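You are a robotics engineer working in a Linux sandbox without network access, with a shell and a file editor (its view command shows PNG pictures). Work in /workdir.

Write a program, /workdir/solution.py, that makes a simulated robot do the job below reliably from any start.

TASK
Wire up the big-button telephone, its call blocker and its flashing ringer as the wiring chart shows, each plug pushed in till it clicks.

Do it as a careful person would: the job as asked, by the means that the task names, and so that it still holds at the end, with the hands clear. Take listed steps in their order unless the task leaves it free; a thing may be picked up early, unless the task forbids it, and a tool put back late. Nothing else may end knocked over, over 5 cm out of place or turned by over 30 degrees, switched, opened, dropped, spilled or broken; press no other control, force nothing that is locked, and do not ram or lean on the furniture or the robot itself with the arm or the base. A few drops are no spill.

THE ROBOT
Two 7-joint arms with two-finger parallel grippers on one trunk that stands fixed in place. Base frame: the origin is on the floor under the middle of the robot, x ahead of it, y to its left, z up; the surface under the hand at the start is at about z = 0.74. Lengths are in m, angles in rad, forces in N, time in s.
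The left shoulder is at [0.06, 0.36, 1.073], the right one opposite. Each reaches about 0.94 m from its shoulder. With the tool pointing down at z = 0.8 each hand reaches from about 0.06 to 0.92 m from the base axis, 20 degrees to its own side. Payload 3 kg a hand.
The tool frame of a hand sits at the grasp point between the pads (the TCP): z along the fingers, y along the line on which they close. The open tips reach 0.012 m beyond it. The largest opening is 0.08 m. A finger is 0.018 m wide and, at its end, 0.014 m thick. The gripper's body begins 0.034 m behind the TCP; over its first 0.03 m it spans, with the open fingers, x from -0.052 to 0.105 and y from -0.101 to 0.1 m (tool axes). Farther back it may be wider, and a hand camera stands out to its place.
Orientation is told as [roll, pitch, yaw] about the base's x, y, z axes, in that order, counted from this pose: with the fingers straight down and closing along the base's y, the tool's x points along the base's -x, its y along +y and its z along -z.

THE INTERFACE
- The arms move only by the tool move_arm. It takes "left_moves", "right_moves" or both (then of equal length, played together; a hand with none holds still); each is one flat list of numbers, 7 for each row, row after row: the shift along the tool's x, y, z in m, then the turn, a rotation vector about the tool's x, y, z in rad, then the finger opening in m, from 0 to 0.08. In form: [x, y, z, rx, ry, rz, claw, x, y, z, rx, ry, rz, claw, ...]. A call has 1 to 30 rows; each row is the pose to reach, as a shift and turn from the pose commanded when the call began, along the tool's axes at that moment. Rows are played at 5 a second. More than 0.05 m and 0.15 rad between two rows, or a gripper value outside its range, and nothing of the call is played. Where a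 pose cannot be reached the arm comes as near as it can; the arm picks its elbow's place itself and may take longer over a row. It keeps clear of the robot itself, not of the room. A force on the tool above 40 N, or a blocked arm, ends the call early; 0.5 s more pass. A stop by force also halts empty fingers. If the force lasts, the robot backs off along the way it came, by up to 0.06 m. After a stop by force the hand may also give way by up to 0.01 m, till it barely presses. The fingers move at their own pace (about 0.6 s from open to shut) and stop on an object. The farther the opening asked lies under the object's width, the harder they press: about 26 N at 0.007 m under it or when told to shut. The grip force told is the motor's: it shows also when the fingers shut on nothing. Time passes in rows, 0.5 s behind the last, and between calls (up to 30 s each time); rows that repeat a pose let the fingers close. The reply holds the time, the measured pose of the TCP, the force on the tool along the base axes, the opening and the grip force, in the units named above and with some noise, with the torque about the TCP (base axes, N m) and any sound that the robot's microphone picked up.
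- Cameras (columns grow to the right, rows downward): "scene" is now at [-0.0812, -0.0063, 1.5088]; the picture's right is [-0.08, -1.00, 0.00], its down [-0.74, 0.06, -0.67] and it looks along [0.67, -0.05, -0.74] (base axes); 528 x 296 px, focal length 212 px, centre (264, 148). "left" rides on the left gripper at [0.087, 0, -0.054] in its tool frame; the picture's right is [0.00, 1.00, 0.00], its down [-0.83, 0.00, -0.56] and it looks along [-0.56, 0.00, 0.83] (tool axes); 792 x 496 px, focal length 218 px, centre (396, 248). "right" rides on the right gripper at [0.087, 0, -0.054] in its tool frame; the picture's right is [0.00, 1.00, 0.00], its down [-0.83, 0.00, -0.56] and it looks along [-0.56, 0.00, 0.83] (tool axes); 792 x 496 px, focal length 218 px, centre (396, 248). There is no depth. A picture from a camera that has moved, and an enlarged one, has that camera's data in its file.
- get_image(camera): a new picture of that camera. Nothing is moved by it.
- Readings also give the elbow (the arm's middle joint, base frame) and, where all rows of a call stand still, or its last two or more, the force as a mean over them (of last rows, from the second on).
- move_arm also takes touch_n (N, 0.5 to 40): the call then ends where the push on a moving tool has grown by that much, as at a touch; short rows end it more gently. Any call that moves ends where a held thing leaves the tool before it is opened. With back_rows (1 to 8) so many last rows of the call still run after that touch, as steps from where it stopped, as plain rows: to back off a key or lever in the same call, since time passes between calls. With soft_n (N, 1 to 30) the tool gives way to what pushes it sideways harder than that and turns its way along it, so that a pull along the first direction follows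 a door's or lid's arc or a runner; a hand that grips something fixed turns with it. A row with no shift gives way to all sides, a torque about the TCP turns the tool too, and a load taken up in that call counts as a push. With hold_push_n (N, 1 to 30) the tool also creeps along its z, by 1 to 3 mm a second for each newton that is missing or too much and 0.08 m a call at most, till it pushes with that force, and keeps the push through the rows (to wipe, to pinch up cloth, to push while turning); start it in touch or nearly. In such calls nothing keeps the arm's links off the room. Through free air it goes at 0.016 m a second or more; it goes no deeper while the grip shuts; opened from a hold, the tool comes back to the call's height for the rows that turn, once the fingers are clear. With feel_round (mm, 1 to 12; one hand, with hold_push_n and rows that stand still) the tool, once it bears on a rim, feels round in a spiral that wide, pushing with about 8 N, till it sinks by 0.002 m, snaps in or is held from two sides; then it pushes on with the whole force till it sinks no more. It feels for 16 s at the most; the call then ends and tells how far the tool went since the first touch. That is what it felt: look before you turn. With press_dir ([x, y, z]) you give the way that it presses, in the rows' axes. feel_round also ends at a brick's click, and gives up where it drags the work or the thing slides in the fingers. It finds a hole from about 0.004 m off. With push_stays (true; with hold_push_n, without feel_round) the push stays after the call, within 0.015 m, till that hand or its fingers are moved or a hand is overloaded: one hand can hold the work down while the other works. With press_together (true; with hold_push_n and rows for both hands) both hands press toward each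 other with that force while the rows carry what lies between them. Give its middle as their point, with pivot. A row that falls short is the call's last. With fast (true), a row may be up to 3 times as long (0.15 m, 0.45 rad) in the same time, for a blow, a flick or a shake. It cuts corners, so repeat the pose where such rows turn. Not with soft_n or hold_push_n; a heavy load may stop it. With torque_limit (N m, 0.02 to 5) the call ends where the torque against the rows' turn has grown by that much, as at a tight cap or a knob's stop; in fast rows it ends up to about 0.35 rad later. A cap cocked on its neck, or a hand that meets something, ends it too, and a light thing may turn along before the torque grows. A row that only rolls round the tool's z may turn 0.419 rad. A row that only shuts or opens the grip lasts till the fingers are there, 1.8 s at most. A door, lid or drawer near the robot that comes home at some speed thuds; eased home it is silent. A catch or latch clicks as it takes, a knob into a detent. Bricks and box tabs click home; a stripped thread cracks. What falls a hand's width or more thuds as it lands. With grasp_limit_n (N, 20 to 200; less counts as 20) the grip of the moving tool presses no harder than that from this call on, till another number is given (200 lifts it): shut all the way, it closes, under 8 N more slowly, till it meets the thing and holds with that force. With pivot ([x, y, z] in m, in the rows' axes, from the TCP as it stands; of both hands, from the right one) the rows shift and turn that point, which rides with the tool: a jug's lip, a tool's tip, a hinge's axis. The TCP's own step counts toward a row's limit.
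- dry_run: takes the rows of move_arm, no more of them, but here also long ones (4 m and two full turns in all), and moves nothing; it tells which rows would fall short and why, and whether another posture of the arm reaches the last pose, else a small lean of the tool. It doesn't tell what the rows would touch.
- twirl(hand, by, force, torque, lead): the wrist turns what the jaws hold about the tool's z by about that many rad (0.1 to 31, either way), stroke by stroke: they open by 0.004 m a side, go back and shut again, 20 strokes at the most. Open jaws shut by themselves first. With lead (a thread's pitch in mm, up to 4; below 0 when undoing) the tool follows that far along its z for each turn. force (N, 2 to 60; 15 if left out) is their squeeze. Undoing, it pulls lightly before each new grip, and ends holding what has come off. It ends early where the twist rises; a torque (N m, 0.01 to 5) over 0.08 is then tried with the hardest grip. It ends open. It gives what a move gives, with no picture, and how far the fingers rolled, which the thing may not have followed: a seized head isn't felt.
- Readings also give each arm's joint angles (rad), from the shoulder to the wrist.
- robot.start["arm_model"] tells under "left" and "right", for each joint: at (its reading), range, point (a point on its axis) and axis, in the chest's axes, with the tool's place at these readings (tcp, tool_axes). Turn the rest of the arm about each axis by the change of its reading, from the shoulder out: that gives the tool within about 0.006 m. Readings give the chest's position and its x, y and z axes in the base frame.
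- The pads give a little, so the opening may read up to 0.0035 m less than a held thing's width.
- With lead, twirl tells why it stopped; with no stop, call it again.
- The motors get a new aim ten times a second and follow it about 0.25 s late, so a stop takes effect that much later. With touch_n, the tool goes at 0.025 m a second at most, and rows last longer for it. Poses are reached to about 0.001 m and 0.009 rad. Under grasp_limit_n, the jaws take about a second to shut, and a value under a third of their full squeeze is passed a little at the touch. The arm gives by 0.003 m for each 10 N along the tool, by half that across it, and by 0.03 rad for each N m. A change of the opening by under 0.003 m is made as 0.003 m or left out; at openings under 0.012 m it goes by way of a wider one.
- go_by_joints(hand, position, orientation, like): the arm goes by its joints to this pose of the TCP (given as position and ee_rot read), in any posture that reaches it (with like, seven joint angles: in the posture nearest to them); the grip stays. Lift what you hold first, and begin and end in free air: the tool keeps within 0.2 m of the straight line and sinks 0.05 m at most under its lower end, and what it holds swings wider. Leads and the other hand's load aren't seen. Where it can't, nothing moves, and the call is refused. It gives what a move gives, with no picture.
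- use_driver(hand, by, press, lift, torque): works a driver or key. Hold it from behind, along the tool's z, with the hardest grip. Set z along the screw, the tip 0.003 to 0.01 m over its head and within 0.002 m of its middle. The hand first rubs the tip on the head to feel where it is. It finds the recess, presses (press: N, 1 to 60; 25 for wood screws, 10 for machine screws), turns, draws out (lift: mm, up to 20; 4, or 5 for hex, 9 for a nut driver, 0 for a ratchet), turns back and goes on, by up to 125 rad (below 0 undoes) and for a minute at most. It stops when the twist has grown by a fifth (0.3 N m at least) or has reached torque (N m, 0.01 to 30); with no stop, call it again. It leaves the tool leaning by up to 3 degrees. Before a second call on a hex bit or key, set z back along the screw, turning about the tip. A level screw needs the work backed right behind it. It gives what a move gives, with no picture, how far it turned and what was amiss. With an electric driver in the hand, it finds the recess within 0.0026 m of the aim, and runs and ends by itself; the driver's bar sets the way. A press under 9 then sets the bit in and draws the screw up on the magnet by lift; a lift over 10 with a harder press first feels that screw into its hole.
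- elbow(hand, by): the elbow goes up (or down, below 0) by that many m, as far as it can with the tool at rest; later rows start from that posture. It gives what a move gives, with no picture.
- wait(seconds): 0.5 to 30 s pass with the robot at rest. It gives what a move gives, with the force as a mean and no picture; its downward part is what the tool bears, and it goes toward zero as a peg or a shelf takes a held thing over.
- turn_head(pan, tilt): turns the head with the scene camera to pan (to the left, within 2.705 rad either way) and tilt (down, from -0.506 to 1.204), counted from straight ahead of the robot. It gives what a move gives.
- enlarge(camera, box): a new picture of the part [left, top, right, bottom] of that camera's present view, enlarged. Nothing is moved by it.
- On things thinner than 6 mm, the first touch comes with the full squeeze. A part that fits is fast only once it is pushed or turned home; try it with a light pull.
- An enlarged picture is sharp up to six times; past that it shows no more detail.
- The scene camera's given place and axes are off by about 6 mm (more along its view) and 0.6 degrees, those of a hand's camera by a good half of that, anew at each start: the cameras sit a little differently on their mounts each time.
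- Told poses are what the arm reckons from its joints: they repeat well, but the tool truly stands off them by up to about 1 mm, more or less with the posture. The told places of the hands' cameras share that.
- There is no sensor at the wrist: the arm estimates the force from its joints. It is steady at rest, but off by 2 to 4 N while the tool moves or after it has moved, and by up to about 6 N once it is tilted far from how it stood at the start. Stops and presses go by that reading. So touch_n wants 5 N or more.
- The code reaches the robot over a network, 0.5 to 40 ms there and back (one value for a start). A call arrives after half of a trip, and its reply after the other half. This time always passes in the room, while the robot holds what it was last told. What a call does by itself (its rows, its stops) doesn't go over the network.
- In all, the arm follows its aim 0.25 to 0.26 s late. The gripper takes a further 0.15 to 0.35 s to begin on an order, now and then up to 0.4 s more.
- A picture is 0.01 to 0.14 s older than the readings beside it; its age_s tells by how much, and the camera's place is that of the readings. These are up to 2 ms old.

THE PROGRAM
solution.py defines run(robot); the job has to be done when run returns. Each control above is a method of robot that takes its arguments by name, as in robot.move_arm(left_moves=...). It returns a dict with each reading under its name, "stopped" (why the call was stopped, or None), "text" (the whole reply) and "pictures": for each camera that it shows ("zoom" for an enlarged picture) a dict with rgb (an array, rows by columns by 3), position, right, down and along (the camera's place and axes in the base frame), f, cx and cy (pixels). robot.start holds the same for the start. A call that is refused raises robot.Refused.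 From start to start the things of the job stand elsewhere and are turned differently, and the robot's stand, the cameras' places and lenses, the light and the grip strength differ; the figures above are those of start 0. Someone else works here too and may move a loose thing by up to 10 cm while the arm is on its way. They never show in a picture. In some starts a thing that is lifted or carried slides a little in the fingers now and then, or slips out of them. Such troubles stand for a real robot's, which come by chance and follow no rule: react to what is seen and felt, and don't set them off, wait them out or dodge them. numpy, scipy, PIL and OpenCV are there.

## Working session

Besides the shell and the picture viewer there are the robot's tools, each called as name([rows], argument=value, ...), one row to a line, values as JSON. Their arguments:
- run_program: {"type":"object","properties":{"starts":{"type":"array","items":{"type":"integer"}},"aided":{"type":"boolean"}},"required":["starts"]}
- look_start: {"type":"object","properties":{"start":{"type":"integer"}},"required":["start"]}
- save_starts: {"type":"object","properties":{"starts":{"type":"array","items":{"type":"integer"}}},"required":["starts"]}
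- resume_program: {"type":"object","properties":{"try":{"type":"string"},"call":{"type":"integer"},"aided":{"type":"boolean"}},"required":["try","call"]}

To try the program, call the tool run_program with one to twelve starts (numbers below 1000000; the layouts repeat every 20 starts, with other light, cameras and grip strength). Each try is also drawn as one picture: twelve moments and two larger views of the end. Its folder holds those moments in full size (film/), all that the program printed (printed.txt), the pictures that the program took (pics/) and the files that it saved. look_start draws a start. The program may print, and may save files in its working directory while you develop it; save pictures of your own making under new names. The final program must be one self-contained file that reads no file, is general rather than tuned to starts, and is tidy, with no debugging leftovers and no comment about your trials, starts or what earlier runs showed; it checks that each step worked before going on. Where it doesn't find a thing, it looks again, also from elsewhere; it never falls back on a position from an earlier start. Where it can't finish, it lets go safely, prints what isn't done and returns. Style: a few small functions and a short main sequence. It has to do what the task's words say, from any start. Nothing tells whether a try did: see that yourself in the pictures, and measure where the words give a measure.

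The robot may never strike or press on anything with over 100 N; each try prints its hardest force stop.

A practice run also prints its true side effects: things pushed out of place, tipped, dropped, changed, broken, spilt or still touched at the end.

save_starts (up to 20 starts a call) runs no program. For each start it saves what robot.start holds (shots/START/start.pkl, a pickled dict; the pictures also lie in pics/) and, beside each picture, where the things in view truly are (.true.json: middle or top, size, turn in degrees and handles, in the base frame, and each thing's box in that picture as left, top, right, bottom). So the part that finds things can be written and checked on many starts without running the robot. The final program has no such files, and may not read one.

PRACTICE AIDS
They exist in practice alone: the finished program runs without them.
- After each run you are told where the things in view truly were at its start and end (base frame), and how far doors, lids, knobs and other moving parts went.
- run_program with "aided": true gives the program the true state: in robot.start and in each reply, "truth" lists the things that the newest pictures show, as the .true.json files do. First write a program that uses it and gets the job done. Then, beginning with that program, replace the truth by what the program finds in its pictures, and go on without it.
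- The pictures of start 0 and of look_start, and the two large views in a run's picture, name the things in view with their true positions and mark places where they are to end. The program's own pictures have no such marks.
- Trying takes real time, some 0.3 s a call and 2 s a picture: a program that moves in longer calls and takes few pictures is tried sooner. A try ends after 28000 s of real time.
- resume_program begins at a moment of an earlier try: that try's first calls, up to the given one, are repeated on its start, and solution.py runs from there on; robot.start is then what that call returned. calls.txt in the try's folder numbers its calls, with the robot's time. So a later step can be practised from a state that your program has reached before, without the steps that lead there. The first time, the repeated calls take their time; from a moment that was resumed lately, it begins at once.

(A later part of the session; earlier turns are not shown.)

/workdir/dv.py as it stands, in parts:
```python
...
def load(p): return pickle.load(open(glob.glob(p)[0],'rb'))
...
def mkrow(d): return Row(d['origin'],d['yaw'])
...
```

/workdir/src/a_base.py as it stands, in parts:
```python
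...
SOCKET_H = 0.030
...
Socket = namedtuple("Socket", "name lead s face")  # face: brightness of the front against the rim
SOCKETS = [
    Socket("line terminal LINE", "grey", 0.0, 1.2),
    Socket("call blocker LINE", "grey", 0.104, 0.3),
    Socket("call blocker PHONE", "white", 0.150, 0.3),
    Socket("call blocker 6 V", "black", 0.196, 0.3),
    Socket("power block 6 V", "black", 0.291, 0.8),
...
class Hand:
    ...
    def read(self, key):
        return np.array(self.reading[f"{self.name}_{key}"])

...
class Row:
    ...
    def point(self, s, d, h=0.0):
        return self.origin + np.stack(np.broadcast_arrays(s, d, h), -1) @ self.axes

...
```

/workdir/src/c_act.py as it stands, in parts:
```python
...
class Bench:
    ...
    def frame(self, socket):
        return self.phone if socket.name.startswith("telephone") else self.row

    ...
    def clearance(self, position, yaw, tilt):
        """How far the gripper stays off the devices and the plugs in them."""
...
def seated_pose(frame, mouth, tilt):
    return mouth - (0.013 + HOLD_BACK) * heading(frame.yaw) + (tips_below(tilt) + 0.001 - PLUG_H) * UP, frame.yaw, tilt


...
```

```bash
cd /workdir && cat src/dev.py lg.sh sv.py dv.py
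```

```text
# ---- dev hooks
import pickle, time
np.set_printoptions(precision=4, suppress=True, linewidth=200)
_N = [0]
_ROBOT = [None]
def note(*a, image=None, data=None):
    _N[0] += 1
    a = [round(float(v), 4) if isinstance(v, (float, np.floating)) else v for v in a]
    print('[%d c%d]' % (_N[0], _ROBOT[0].calls if _ROBOT[0] else 0), *a, file=open('log.txt', 'a'))
    if image is not None:
        cv2.imwrite('n%03d_%s.jpg' % (_N[0], a[0]), np.clip(image[..., ::-1] if image.ndim == 3 else image, 0, 255).astype(np.uint8))
    if data is not None:
        pickle.dump(data, open('d%03d_%s.pkl' % (_N[0], a[0]), 'wb'))
def vdict(v):
    return dict(vars(v))
class Spy:
    def __init__(s, r):
        s.r = r; s.start = r.start; s.Refused = r.Refused; s.calls = 0; s.truth = r.start.get('truth'); _ROBOT[0] = s
    def __getattr__(s, k):
        f = getattr(s.r, k)
        def g(**kw):
            r = f(**kw); s.calls += 1; s.text = r.get('text', '')
            if 'truth' in r: s.truth = r['truth']
            if r.get('heard'): note('heard', r['heard'])
            if r.get('stopped') and 'as much as was asked' not in r['stopped']: note('stopped', r['stopped'])
            return r
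        return g
def draw_map(m, plugs=()):
    pal = {'grey': (140, 140, 140), 'white': (255, 255, 255), 'black': (0, 160, 0), 'red': (255, 40, 40), 'blue': (60, 90, 255)}
    g = m.tone[..., 0]; rb = m.tone[..., 1] + 1.0; q = m.tone[..., 2]
    im = np.dstack([np.exp(4.5 + g + (q + rb) / 2), np.exp(4.5 + g), np.exp(4.5 + g + (q - rb) / 2)]).astype(np.float32) - 8
    im = np.ascontiguousarray(np.clip(im, 0, 255).astype(np.uint8))
    for p in plugs:
        def px(x): return tuple(((m.row.place(x)[:2] - [TABLE_S[0], 0]) * 1000).round().astype(int).tolist())
        cv2.line(im, px(p.centre), px(p.centre + 0.035 * heading(p.yaw)), (0, 255, 0), 1)
        x, y = px(p.centre); cv2.circle(im, (x, y), 2, (0, 255, 0), -1)
        cv2.putText(im, '%.2f %.1f' % (m.fits.get(id(p), 0), m.clutter(p)), (x - 30, y + 24), 0, 0.38, (255, 255, 0), 1)
    cl = sum(m.colours[c][..., None] * np.float32(pal[c]) for c in pal) + (m.things * (1 - sum(m.colours.values())))[..., None] * np.float32([200, 0, 200])
    return im, cl
def crop_map(m, plugs, at):
    a, b = draw_map(m, plugs)
    x, y = ((m.row.place(at.centre)[:2] - [TABLE_S[0], 0]) * 1000).astype(int)
    x0 = max(x - 80, 0)
    return cv2.resize(np.hstack([a[:, x0:x0 + 160], b[:, x0:x0 + 160]]), None, fx=2, fy=2)
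MAX_STEPS = 26
# usage: sh lg.sh rundir [grep-pattern]
grep -v -E "\] (socket|meet|survey|ends|row|seated) ?" runs/$1/log.txt | grep -E "${2:-.}" | sed -e 's/np.float64//g; s/array//g; s/  */ /g' | cut -c1-150
import sys,glob,cv2,numpy as np
fs=sorted(glob.glob(f'/workdir/runs/{sys.argv[1]}/n*_survey.jpg')+glob.glob(f'/workdir/runs/{sys.argv[1]}/n*_end.jpg'),key=lambda f:int(f.split('/n')[-1].split('_')[0]))
a=int(sys.argv[2]) if len(sys.argv)>2 else 0; b=int(sys.argv[3]) if len(sys.argv)>3 else a+12
ims=[]
for f in fs[a:b]:
    im=cv2.imread(f)[:,20:1170]; im=cv2.resize(im,None,fx=.72,fy=.72,interpolation=cv2.INTER_AREA); cv2.putText(im,f.split('/n')[-1][:4],(2,14),0,.5,(255,255,255),1); im[-2:]=0; ims.append(im)
if len(ims)%2: ims.append(ims[0]*0)
n=len(ims)//2
cv2.imwrite('/workdir/tmp/v.png',np.hstack([np.vstack(ims[:n]),np.vstack(ims[n:])])); print(len(fs))
import sys,json,pickle,glob
for _f in sorted(glob.glob('/workdir/src/[a-c]_*.py')): exec(open(_f).read())
from PIL import Image
np.set_printoptions(precision=4,suppress=True,linewidth=220)
def note(*a,**k): pass
def load(p): return pickle.load(open(glob.glob(p)[0],'rb'))
def mkview(d):
    v=View.__new__(View); v.__dict__.update(d); return v
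def mkrow(d): return Row(d['origin'],d['yaw'])
def save(im,p='/workdir/tmp/v.png'): Image.fromarray(np.clip(im,0,255).astype(np.uint8)).save(p)
def plugs_true(k):
    out=[]
    for t in json.load(open(f'/workdir/shots/{k%20}/pics/000_scene.true.json'))['things']+json.load(open(f'/workdir/shots/{k%20}/pics/000_left.true.json'))['things']+json.load(open(f'/workdir/shots/{k%20}/pics/000_right.true.json'))['things']:
        if t['name'].endswith('lead plug') and not any(np.allclose(t['centre'],o[1]) for o in out):
            out.append((t['name'].split()[0],np.array(t['centre']),np.radians(t['yaw']+90)))
    return out
```

```bash
cd /workdir && sh lg.sh 017_start3 "chosen|SETBACK|push|tug|rake|move|connect" | head -70
```

```text
[12 c29] chosen blue [0.462 0.125 0.006] 1.8533 1.8286 0
[13 c32] connect right telephone BELL 0.3
[21 c67] push True [ 0.0005 -0.0057 -0.0001] 14.3742 [-14.4 0. 2.9]
[25 c79] chosen blue [0.7628 0.0398 0.006 ] -0.5901 -4.4321 0
[26 c85] rake blue [0.7628 0.0198 0.0156] 0.074 0.0042 None
[29 c95] chosen blue [0.7625 0.1126 0.006 ] -0.817 -4.3887 0
[30 c97] move right 0.267 -0.108
[35 c119] chosen blue [0.283 0.14 0.006] -0.0142 -4.3098 0
[36 c121] move left 0.267 -0.108
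[41 c142] chosen blue [0.2849 0.14 0.006 ] -0.0665 -4.3154 0
[42 c144] move left 0.267 -0.108
[47 c165] chosen blue [0.2848 0.14 0.006 ] -0.0665 -4.3154 0
[48 c167] move left 0.267 -0.108
[53 c189] chosen blue [0.284 0.143 0.006] -0.0491 -4.2712 0
[54 c191] move left 0.267 -0.108
[59 c212] chosen blue [0.2849 0.14 0.006 ] -0.084 -4.3162 0
[60 c214] move left 0.267 -0.108
[65 c236] chosen blue [0.2848 0.138 0.006 ] -0.1014 -4.3228 0
[66 c238] move left 0.267 -0.108
[71 c259] chosen blue [0.2848 0.14 0.006 ] -0.084 -4.3144 0
[72 c261] move left 0.267 -0.108
[77 c282] chosen blue [0.2851 0.139 0.006 ] -0.084 -4.3259 0
[78 c284] move left 0.267 -0.108
[83 c306] chosen blue [0.2848 0.141 0.006 ] -0.084 -4.3024 0
[84 c308] move left 0.267 -0.108
[89 c330] chosen blue [0.285 0.14 0.006] -0.084 -4.3137 0
[90 c332] move left 0.267 -0.108
[95 c353] chosen blue [0.285 0.14 0.006] -0.084 -4.313 0
[96 c355] move left 0.267 -0.108
[101 c377] chosen blue [0.2856 0.14 0.006 ] -0.1189 -4.3119 0
[102 c379] move left 0.267 -0.108
[107 c400] chosen blue [0.2849 0.14 0.006 ] -0.1014 -4.3134 0
[108 c402] move left 0.267 -0.108
[113 c423] chosen blue [0.2858 0.14 0.006 ] -0.1014 -4.308 0
[114 c425] move left 0.267 -0.108
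[119 c447] chosen blue [0.2851 0.14 0.006 ] -0.084 -4.3101 0
[120 c449] move left 0.267 -0.108
[125 c470] chosen blue [0.2857 0.141 0.006 ] -0.1014 -4.3 0
[126 c472] move left 0.267 -0.108
[131 c494] chosen blue [0.286 0.14 0.006] -0.1014 -4.3113 0
[132 c496] move left 0.267 -0.108
[137 c518] chosen blue [0.286 0.141 0.006] -0.1014 -4.3029 0
[138 c520] move left 0.267 -0.108
[143 c541] chosen blue [0.2859 0.14 0.006 ] -0.1189 -4.3152 0
[144 c543] move left 0.267 -0.108
[149 c565] chosen blue [0.286 0.14 0.006] -0.1189 -4.3148 0
[150 c567] move left 0.267 -0.108
[155 c588] chosen blue [0.2868 0.14 0.006 ] -0.1189 -4.305 0
[156 c590] move left 0.267 -0.108
[161 c611] chosen blue [0.2865 0.14 0.006 ] -0.1538 -4.3146 0
[162 c613] move left 0.267 -0.108
[167 c635] chosen blue [0.2867 0.141 0.006 ] -0.1364 -4.3014 0
[168 c637] move left 0.267 -0.108
```

```bash
cd /workdir && python3 sv.py 017_start3 0 6
```

```text
27
```

View /workdir/tmp/v.png

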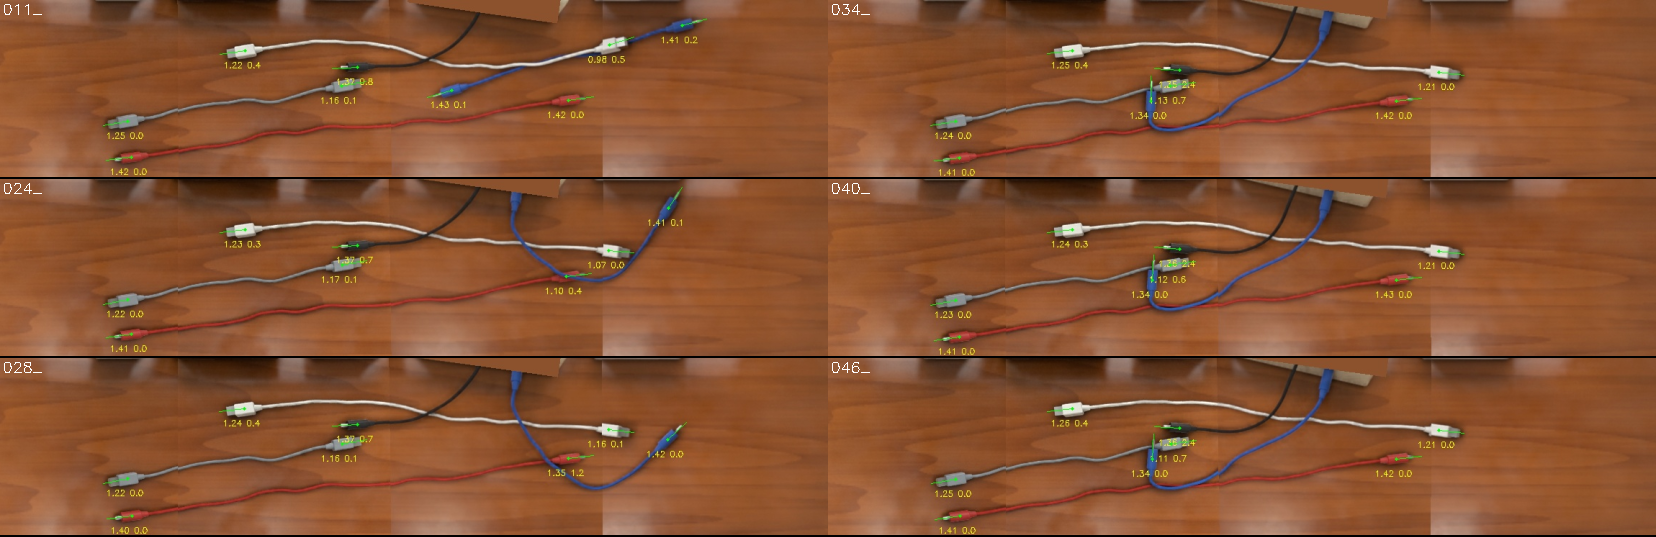

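```bash
cd /workdir && grep -E "\] phone" runs/017_start3/log.txt; cat > tmp/t1.py <<'E'
exec(open('/workdir/dv.py').read())
views,row,phone,wired=load('/workdir/runs/017_start3/d028_*')
class B(Bench):
    def __init__(s): pass
b=B(); b.row=mkrow(row); b.phone=mkrow(phone); b.wired={Socket(*w) for w in wired}
for s in SOCKETS:
    f=b.frame(s); m=f.point(s.s,0,SOCKET_H)
    print(s.name,m,[round(b.clearance(*seated_pose(f,m,t)),4) for t in (0,0.12,0.2,0.3,0.4,0.5,0.6)])
E
python3 tmp/t1.py; echo; sh lg.sh 017_start5 "chosen|SETBACK|push|tug|rake|move|connect|stopped" | head -70; grep seated runs/017_start5/log.txt | cut -c1-220
```

```text
[9 c19] phone 0.5587 [0.5049 0.0144 0.    ] -0.1396
[22 c71] phone 0.5595 [0.5058 0.0085 0.    ] -0.1396
line terminal LINE [0.7839 0.2605 0.7705] [np.float64(0.009), np.float64(0.0076), np.float64(0.0068), np.float64(0.0059), np.float64(0.005), np.float64(0.0043), np.float64(0.0038)]
call blocker LINE [0.7727 0.1571 0.7705] [np.float64(0.009), np.float64(0.0076), np.float64(0.0068), np.float64(0.0059), np.float64(0.005), np.float64(0.0043), np.float64(0.0038)]
call blocker PHONE [0.7677 0.1114 0.7705] [np.float64(0.009), np.float64(0.0076), np.float64(0.0068), np.float64(0.0059), np.float64(0.005), np.float64(0.0043), np.float64(0.0038)]
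call blocker 6 V [0.7628 0.0656 0.7705] [np.float64(0.009), np.float64(0.0076), np.float64(0.0068), np.float64(0.0059), np.float64(0.005), np.float64(0.0043), np.float64(0.0038)]
power block 6 V [ 0.7525 -0.0288  0.7705] [np.float64(0.009), np.float64(0.0076), np.float64(0.0068), np.float64(0.0059), np.float64(0.005), np.float64(0.0043), np.float64(0.0038)]
power block 9 V [ 0.7473 -0.0765  0.7705] [np.float64(0.009), np.float64(0.0076), np.float64(0.0068), np.float64(0.0059), np.float64(0.005), np.float64(0.0043), np.float64(0.0038)]
telephone LINE [ 0.7319 -0.1978  0.7705] [np.float64(0.008), np.float64(0.0076), np.float64(0.0068), np.float64(0.0059), np.float64(0.005), np.float64(0.0043), np.float64(0.0038)]
telephone BELL [ 0.7099 -0.2851  0.7705] [np.float64(-0.009), np.float64(-0.008), np.float64(-0.008), np.float64(-0.008), np.float64(-0.008), np.float64(-0.008), np.float64(-0.008)]
flashing ringer BELL [ 0.7093 -0.4275  0.7705] [np.float64(-0.0008), np.float64(-0.0002), np.float64(0.0002), np.float64(0.0007), np.float64(0.0021), np.float64(0.0043), np.float64(0.0038)]
flashing ringer 9 V [ 0.7033 -0.4832  0.7705] [np.float64(-0.004), np.float64(0.0019), np.float64(0.0062), np.float64(0.0059), np.float64(0.005), np.float64(0.0043), np.float64(0.0038)]

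[12 c29] chosen grey [-0.011 0.111 0.006] 1.572 1.8903 0
[13 c32] connect left line terminal LINE 0.12
[21 c60] push True [ 0.0001 -0.0003 -0.0001] 12.4933 [-10.3 0.7 1.8]
[24 c71] chosen grey [0.226 0.1502 0.006 ] -1.6045 -1.4745 0
[25 c74] tug 0.9817 [0.1911 0.1485 0.006 ] -1.6715 [0.1637 0.1364 0.006 ] -1.0715
[30 c95] chosen grey [0.1908 0.118 0.006 ] -0.9936 -5.7686 0
[31 c98] connect left call blocker LINE 0.12
[39 c125] push True [ 0.0001 0.001 -0.0003] 13.7861 [-9.4 0.1 3. ]
[42 c136] chosen white [0.225 0.1712 0.006 ] 1.7989 2.1311 0
[43 c139] connect left call blocker PHONE 0.12
[51 c165] push True [0.0004 0.0006 0. ] 12.4193 [-9.4 -0.1 -0.4]
[54 c176] chosen white [0.587 0.0933 0.006 ] -1.2728 -3.2568 0
[55 c182] rake white [0.587 0.0733 0.0156] 0.034 0.0001 None
[58 c192] chosen white [0.588 0.122 0.006] -1.5696 -3.4212 0
[59 c195] connect right telephone LINE 0.12
[67 c225] push True [-0.0005 -0.0014 0. ] 15.6119 [-11.6 0.7 2.4]
[71 c237] chosen black [0.181 0.08 0.006] 1.572 2.7122 0
[72 c244] rake black [0.181 0.06 0.0156] 0.086 -0.0003 stopped in row 12 (left hand): the force on the tool changed by as much as was asked; the comma
[75 c254] chosen blue [0.681 0.1442 0.006 ] -1.4474 2.7732 0
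[76 c257] connect right flashing ringer BELL 0.12
[84 c285] push True [-0.0002 0.0008 0. ] 13.7755 [-13.2 0.5 3.3]
[87 c296] chosen blue [0.4491 0.1876 0.006 ] 1.764 -3.4797 0
[88 c299] connect right telephone BELL 0.3
[96 c326] push True [-0.0006 0.0003 -0.0004] 13.126 [-12.7 -1.5 1.7]
[100 c338] chosen black [0.1838 0.1282 0.006 ] 1.7291 3.1351 0
[101 c341] connect left call blocker 6 V 0.12
[108 c356] SETBACK the left hand did not arrive
[112 c370] chosen black [0.1356 0.1613 0.006 ] 1.1706 3.6881 0
[113 c373] connect left call blocker 6 V 0.12
[121 c401] push True [ 0.0002 0.0017 -0.0001] 12.4151 [-11.6 -0.1 4.5]
[124 c412] chosen black [0.1925 0.013 0.006 ] 0.0361 -3.8881 0
[125 c417] rake black [0.1925 0.052 0.0156] 0.007 0.02 None
[128 c427] chosen black [0.1926 0.0129 0.006 ] 0.0711 -1.8548 0
[129 c432] rake black [0.1926 0.0529 0.0156] 0.01 0.0201 None
[132 c442] chosen black [0.1926 0.0131 0.006 ] 0.0711 0.14 0
[133 c445] tug 2.3325 [0.2453 0.1114 0.006 ] 0.6872 [0.2332 0.1388 0.006 ] 1.8872
[137 c455] SETBACK the left hand did not arrive
[141 c468] chosen black [0.4291 0.1473 0.006 ] -1.7092 0.5661 0
[142 c471] connect left power block 6 V 0.12
[152 c509] push True [0.0004 0. 0.0004] 18.2586 [-17.7 2.7 1. ]
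[155 c520] chosen red [0.665 0.1813 0.006 ] -1.5521 4.2483 0
[156 c523] connect right flashing ringer 9 V 0.3
[173 c588] push True [-0.0001 0.0014 0.0002] 19.0118 [-15.1 2.5 3. ]
[176 c599] chosen red [0.226 0.217 0.006] 1.572 -2.7569 0
[177 c602] connect right power block 9 V 0.12
[185 c629] push True [-0.0004 0.0017 -0.0001] 12.0068 [-12.3 -3.5 -1.3]
[10 c29] seated [] open 0
[22 c71] seated [('grey', 0.96)] open 0
[28 c95] seated [('grey', 0.95)] open 0.02
[40 c136] seated [('grey', 0.96), ('grey', 0.94)] open 0
[52 c176] seated [('grey', 0.96), ('grey', 0.94), ('white', 0.77)] open 0
[56 c192] seated [('grey', 0.96), ('grey', 0.93), ('white', 0.78)] open 0
[69 c237] seated [('grey', 0.96), ('grey', 0.92), ('white', 0.73), ('white', 0.81)] open 0.02
[73 c254] seated [('grey', 0.96), ('grey', 0.91), ('white', 0.79), ('white', 0.8)] open 0
[85 c296] seated [('grey', 0.95), ('grey', 0.93), ('white', 0.77), ('white', 0.82), ('blue', 1.0)] open 0.05
[98 c338] seated [('grey', 0.96), ('grey', 0.93), ('white', 0.74), ('white', 0.8), ('blue', 1.0), ('blue', 1.0)] open 0.01
[110 c370] seated [('grey', 0.96), ('grey', 0.93), ('white', 0.8), ('white', 0.79), ('blue', 1.0), ('blue', 1.0)] open 0
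[122 c412] seated [('grey', 0.96), ('grey', 0.94), ('white', 0.76), ('black', 1.0), ('white', 0.76), ('blue', 1.0), ('blue', 1.0)] open 0
[126 c427] seated [('grey', 0.96), ('grey', 0.94), ('white', 0.77), ('black', 1.0), ('white', 0.78), ('blue', 1.0), ('blue', 1.0)] open 0.08
[130 c442] seated [('grey', 0.96), ('grey', 0.93), ('white', 0.77), ('black', 1.0), ('white', 0.77), ('blue', 1.0), ('blue', 1.0)] open 0.03
[139 c468] seated [('grey', 0.96), ('grey', 0.91), ('white', 0.81), ('black', 0.0), ('white', 0.78), ('blue', 1.0), ('blue', 1.0)] open 0.03
[153 c520] seated [('grey', 0.95), ('grey', 0.91), ('white', 0.84), ('black', 0.0), ('black', 1.0), ('white', 0.77), ('blue', 1.0), ('blue', 1.0)] open 0
[174 c599] seated [('grey', 0.95), ('grey', 0.92), ('white', 0.85), ('black', 0.0), ('black', 1.0), ('white', 0.82), ('blue', 1.0), ('blue', 1.0), ('red', 1.0)] open 0
[186 c640] seated [('grey', 0.95), ('grey', 0.91), ('white', 0.84), ('black', 0.0), ('black', 1.0), ('red', 1.0), ('white', 0.78), ('blue', 1.0), ('blue', 1.0), ('red', 1.0)] open 0
```

```bash
cd /workdir && sh lg.sh 017_start9 "chosen|SETBACK|push|tug|rake|move|connect|stopped|heard" | head -50; python3 sv.py 017_start9 0 12
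```

```text
[12 c29] chosen grey [0.034 0.052 0.006] 1.6218 2.432 0
[13 c36] rake grey [0.034 0.032 0.0156] 0.078 -0.0 None
[16 c46] chosen grey [0.0607 0.1162 0.006 ] 2.4247 1.9868 0
[17 c49] connect left line terminal LINE 0.12
[24 c79] heard snap
[25 c79] push True [ 0.0007 0.0008 -0.0003] 12.6279 [-12.5 -1.8 4.1]
[28 c90] chosen grey [0.2222 0.0586 0.006 ] -0.874 -2.9363 0
[29 c96] rake grey [0.2222 0.0386 0.0156] 0.068 -0.0001 None
[32 c106] chosen grey [0.241 0.1203 0.006 ] -1.4849 -2.8683 0
[33 c109] connect left call blocker LINE 0.12
[40 c143] heard snap
[41 c143] push True [ 0.0005 0.0009 -0.0002] 31.7903 [-20.8 -1.8 2.9]
[44 c154] chosen blue [0.767 0.047 0.006] -1.3976 3.5848 0
[45 c161] rake blue [0.767 0.027 0.0156] 0.084 0.0003 stopped in row 8 (right hand): the force on the tool changed by as much as was asked; the comman
[48 c171] chosen white [0.156 0.095 0.006] 1.0459 3.672 0
[49 c178] rake white [0.156 0.075 0.0156] 0.036 -0.0005 None
[53 c189] chosen white [0.147 0.1261 0.006 ] 1.4822 3.1667 0
[54 c192] connect left call blocker PHONE 0.12
[61 c218] heard snap
[62 c218] push True [ 0.0004 0.0015 -0.0006] 11.2468 [-8.6 -0.1 0.1]
[65 c229] chosen white [0.5921 0.0657 0.006 ] -1.3452 -1.1014 0
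[66 c234] rake white [0.5921 0.0457 0.0156] 0.084 0.0143 None
[68 c235] SETBACK the right hand did not arrive
[71 c247] chosen white [0.596 0.134 0.006] -1.6769 -0.1762 0
[72 c250] connect right telephone LINE 0.12
[79 c277] heard snap
[80 c277] push True [-0.0013 -0.0017 -0.0005] 12.6888 [-11.2 -2.3 3.8]
[84 c289] chosen black [0.4261 0.1399 0.006 ] 0.1034 2.7129 0
[85 c291] move left 0.0435 1.3886
[88 c303] heard thud
[89 c304] heard thud, thud
[92 c312] chosen black [0.382 0.0005 0.006 ] -1.5708 2.436 1
[93 c312] SETBACK the black lead offers no hold
[96 c322] chosen black [0.095 0.0682 0.006 ] -3.1961 3.3405 1
[97 c322] SETBACK the black lead offers no hold
[100 c332] chosen black [ 0.218 -0. 0.006] 1.5626 3.507 1
[101 c332] SETBACK the black lead offers no hold
[104 c342] chosen red [0.666 0.1858 0.006 ] -1.5023 4.3218 1
[105 c345] connect right flashing ringer 9 V 0.3
[114 c381] heard snap
[115 c381] push True [-0.001 0.0004 0.0004] 16.0679 [-15.7 0.9 -1.7]
[118 c392] chosen red [0.225 0.219 0.006] 1.5695 -2.6129 1
[119 c395] connect left power block 9 V 0.12
[126 c423] heard snap
[127 c423] push True [0.0006 0.0021 0. ] 16.2383 [-15.9 2.4 3.5]
[130 c434] SETBACK the black lead is not in sight
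[133 c444] chosen blue [0.4181 0.1854 0.006 ] 1.7964 3.8478 1
[134 c447] connect right telephone BELL 0.3
[141 c491] heard snap
[142 c491] push True [ 0.0003 -0.0197 0.0003] 18.8142 [-17.7 -4.7 4.1]
27
```

View /workdir/tmp/v.png

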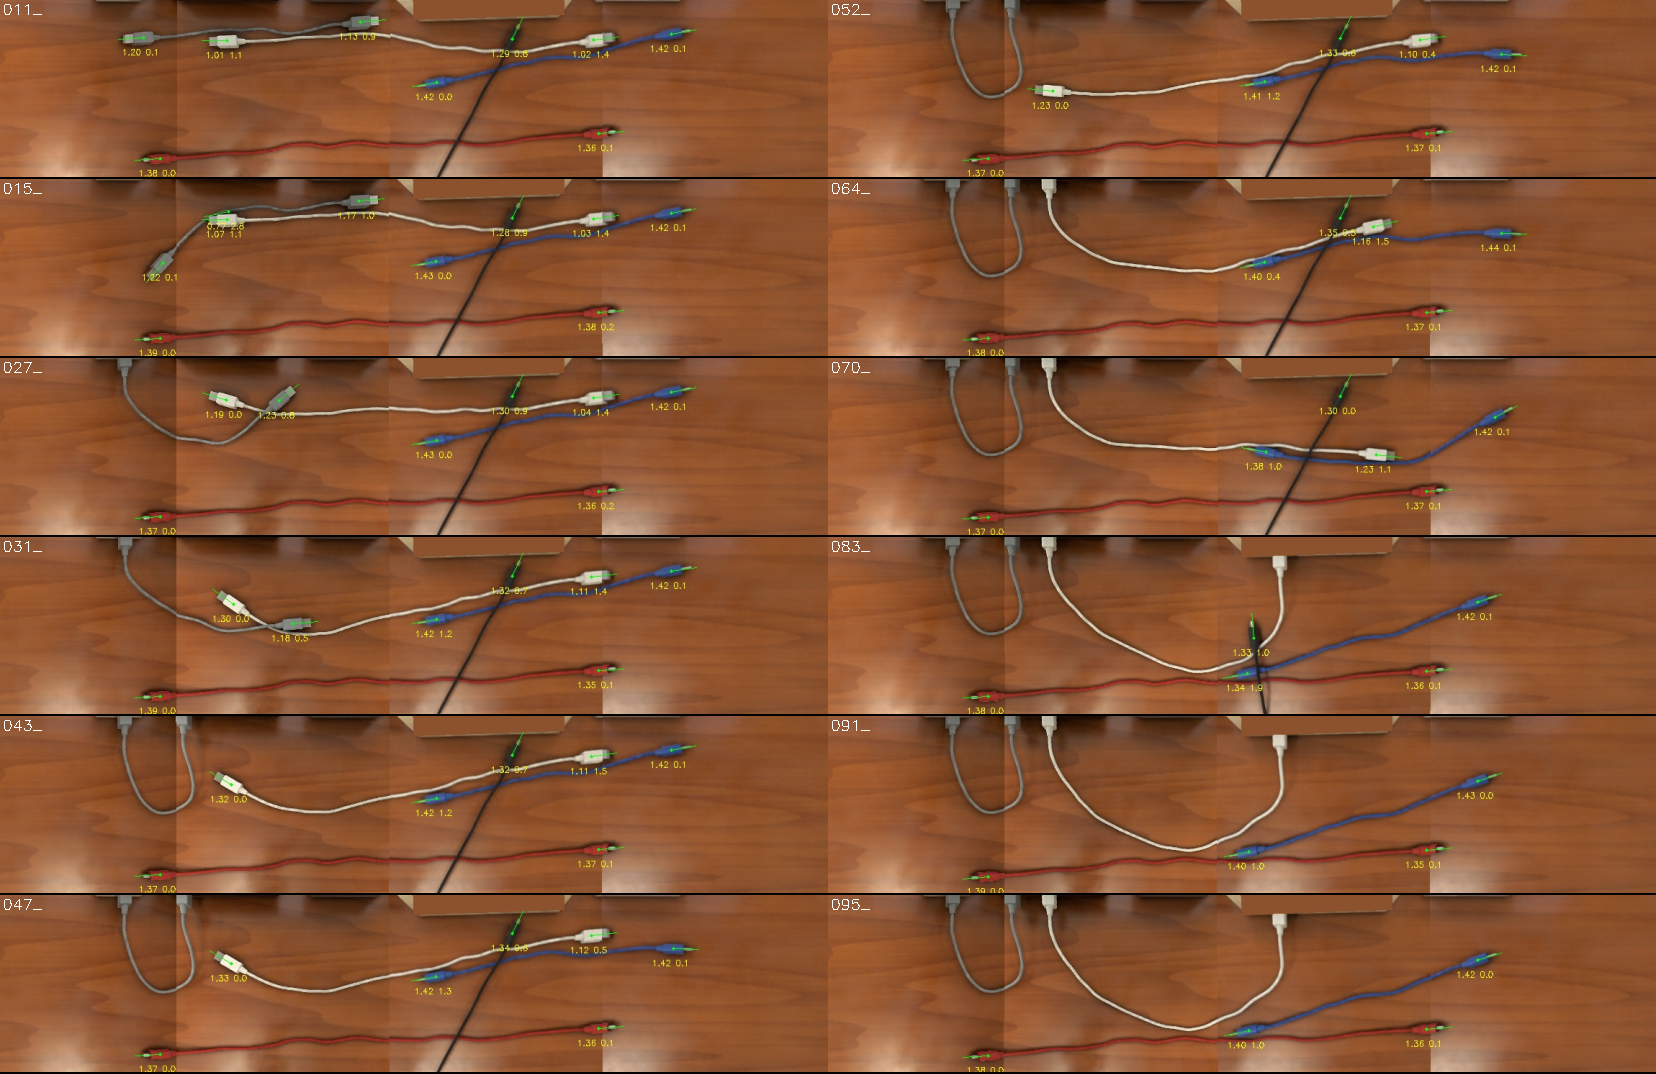

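```bash
cd /workdir && sed -n '/\[84 c289/,/\[92 c312/p' runs/017_start9/log.txt | cut -c1-200; sed -n '290,306p' runs/017_start9/calls.txt | cut -c1-150; ls runs/017_start9/film | head -20; for k in 2 4 9 17; do python3 - <<E
import json
seen=[]
for c in ('scene','left','right'):
  for t in json.load(open(f'/workdir/shots/$k/pics/000_{c}.true.json'))['things']:
    if 'black' in t['name'] and t not in seen:
        key={k:v for k,v in t.items() if k!='box'}
        if key not in seen: seen.append(key); print($k,str(key)[:200])
E
done
```

```text
[84 c289] chosen black [0.4261 0.1399 0.006 ] 0.1034 2.7129 0
[85 c291] move left 0.0435 1.3886
[86 c293] close (array([0.4255, 0.14  , 0.006 ]), np.float64(0.1557455930751026), np.float32(0.8949378))
[87 c298] grip 0.0038 0.0112 39.4 [0.4269 0.1445 0.017 ]
[88 c303] heard thud
[89 c304] heard thud, thud
[90 c312] seated [('grey', 0.89), ('grey', 0.89), ('white', 0.67), ('white', 0.83)] open 0.11
[91 c312] survey
[92 c312] chosen black [0.382  0.0005 0.006 ] -1.5708 2.436 1
290 387.0 s dry_run
291 387.0 s dry_run
292 390.6 s move_arm
293 390.6 s enlarge
294 392.4 s move_arm
295 393.3 s move_arm
296 396.2 s move_arm
297 396.9 s move_arm
298 398.6 s move_arm
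299 399.6 s move_arm
300 403.3 s move_arm
301 406.6 s move_arm
302 412.7 s move_arm
303 414.0 s move_arm
304 416.9 s move_arm
305 419.0 s move_arm
306 419.0 s enlarge
00_0s.png
01_40s.png
02_62s.png
03_98s.png
04_146s.png
05_208s.png
06_261s.png
07_365s.png
08_510s.png
09_664s.png
10_738s.png
11_827s.png
2 {'name': 'black telephone lead', 'centre': [0.576, 0.167, 0.747], 'corners': [[0.669, 0.263, 0.746], [0.483, 0.082, 0.722], [0.483, 0.082, 0.722], [0.669, 0.263, 0.746]], 'top_z': 0.755}
2 {'name': 'black lead plug', 'centre': [0.682, 0.28, 0.746], 'size': [0.012, 0.012, 0.046], 'yaw': -38.0, 'tilt': 90, 'foot_top_z': [0.739, 0.754]}
2 {'name': 'black lead plug', 'centre': [0.473, 0.073, 0.705], 'size': [0.012, 0.012, 0.046], 'yaw': 137.0, 'tilt': 39, 'foot_top_z': [0.683, 0.728]}
4 {'name': 'black telephone lead', 'centre': [0.587, -0.073, 0.747], 'corners': [[0.472, -0.023, 0.733], [0.472, -0.023, 0.733], [0.674, -0.167, 0.746], [0.674, -0.167, 0.746]], 'top_z': 0.754}
4 {'name': 'black lead plug', 'centre': [0.455, -0.02, 0.72], 'size': [0.012, 0.012, 0.046], 'yaw': 81.0, 'tilt': 53, 'foot_top_z': [0.701, 0.74]}
4 {'name': 'black lead plug', 'centre': [0.68, -0.188, 0.746], 'size': [0.012, 0.012, 0.046], 'yaw': -165.0, 'tilt': 90, 'foot_top_z': [0.739, 0.753]}
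9 {'name': 'black telephone lead', 'centre': [0.561, -0.054, 0.744], 'corners': [[0.465, -0.015, 0.689], [0.465, -0.015, 0.689], [0.682, -0.105, 0.749], [0.682, -0.105, 0.749]], 'top_z': 0.759}
9 {'name': 'black lead plug', 'centre': [0.458, -0.012, 0.669], 'size': [0.012, 0.012, 0.046], 'yaw': 159.0, 'tilt': 21, 'foot_top_z': [0.645, 0.693]}
9 {'name': 'black lead plug', 'centre': [0.701, -0.112, 0.747], 'size': [0.012, 0.012, 0.046], 'yaw': -137.0, 'tilt': 86, 'foot_top_z': [0.739, 0.756]}
17 {'name': 'black telephone lead', 'centre': [0.443, -0.068, 0.723], 'corners': [[0.385, -0.051, 0.633], [0.385, -0.051, 0.633], [0.533, -0.129, 0.748], [0.533, -0.129, 0.748]], 'top_z': 0.752}
17 {'name': 'black lead plug', 'centre': [0.549, -0.143, 0.747], 'size': [0.012, 0.012, 0.046], 'yaw': 49.0, 'tilt': 88, 'foot_top_z': [0.737, 0.756]}
```

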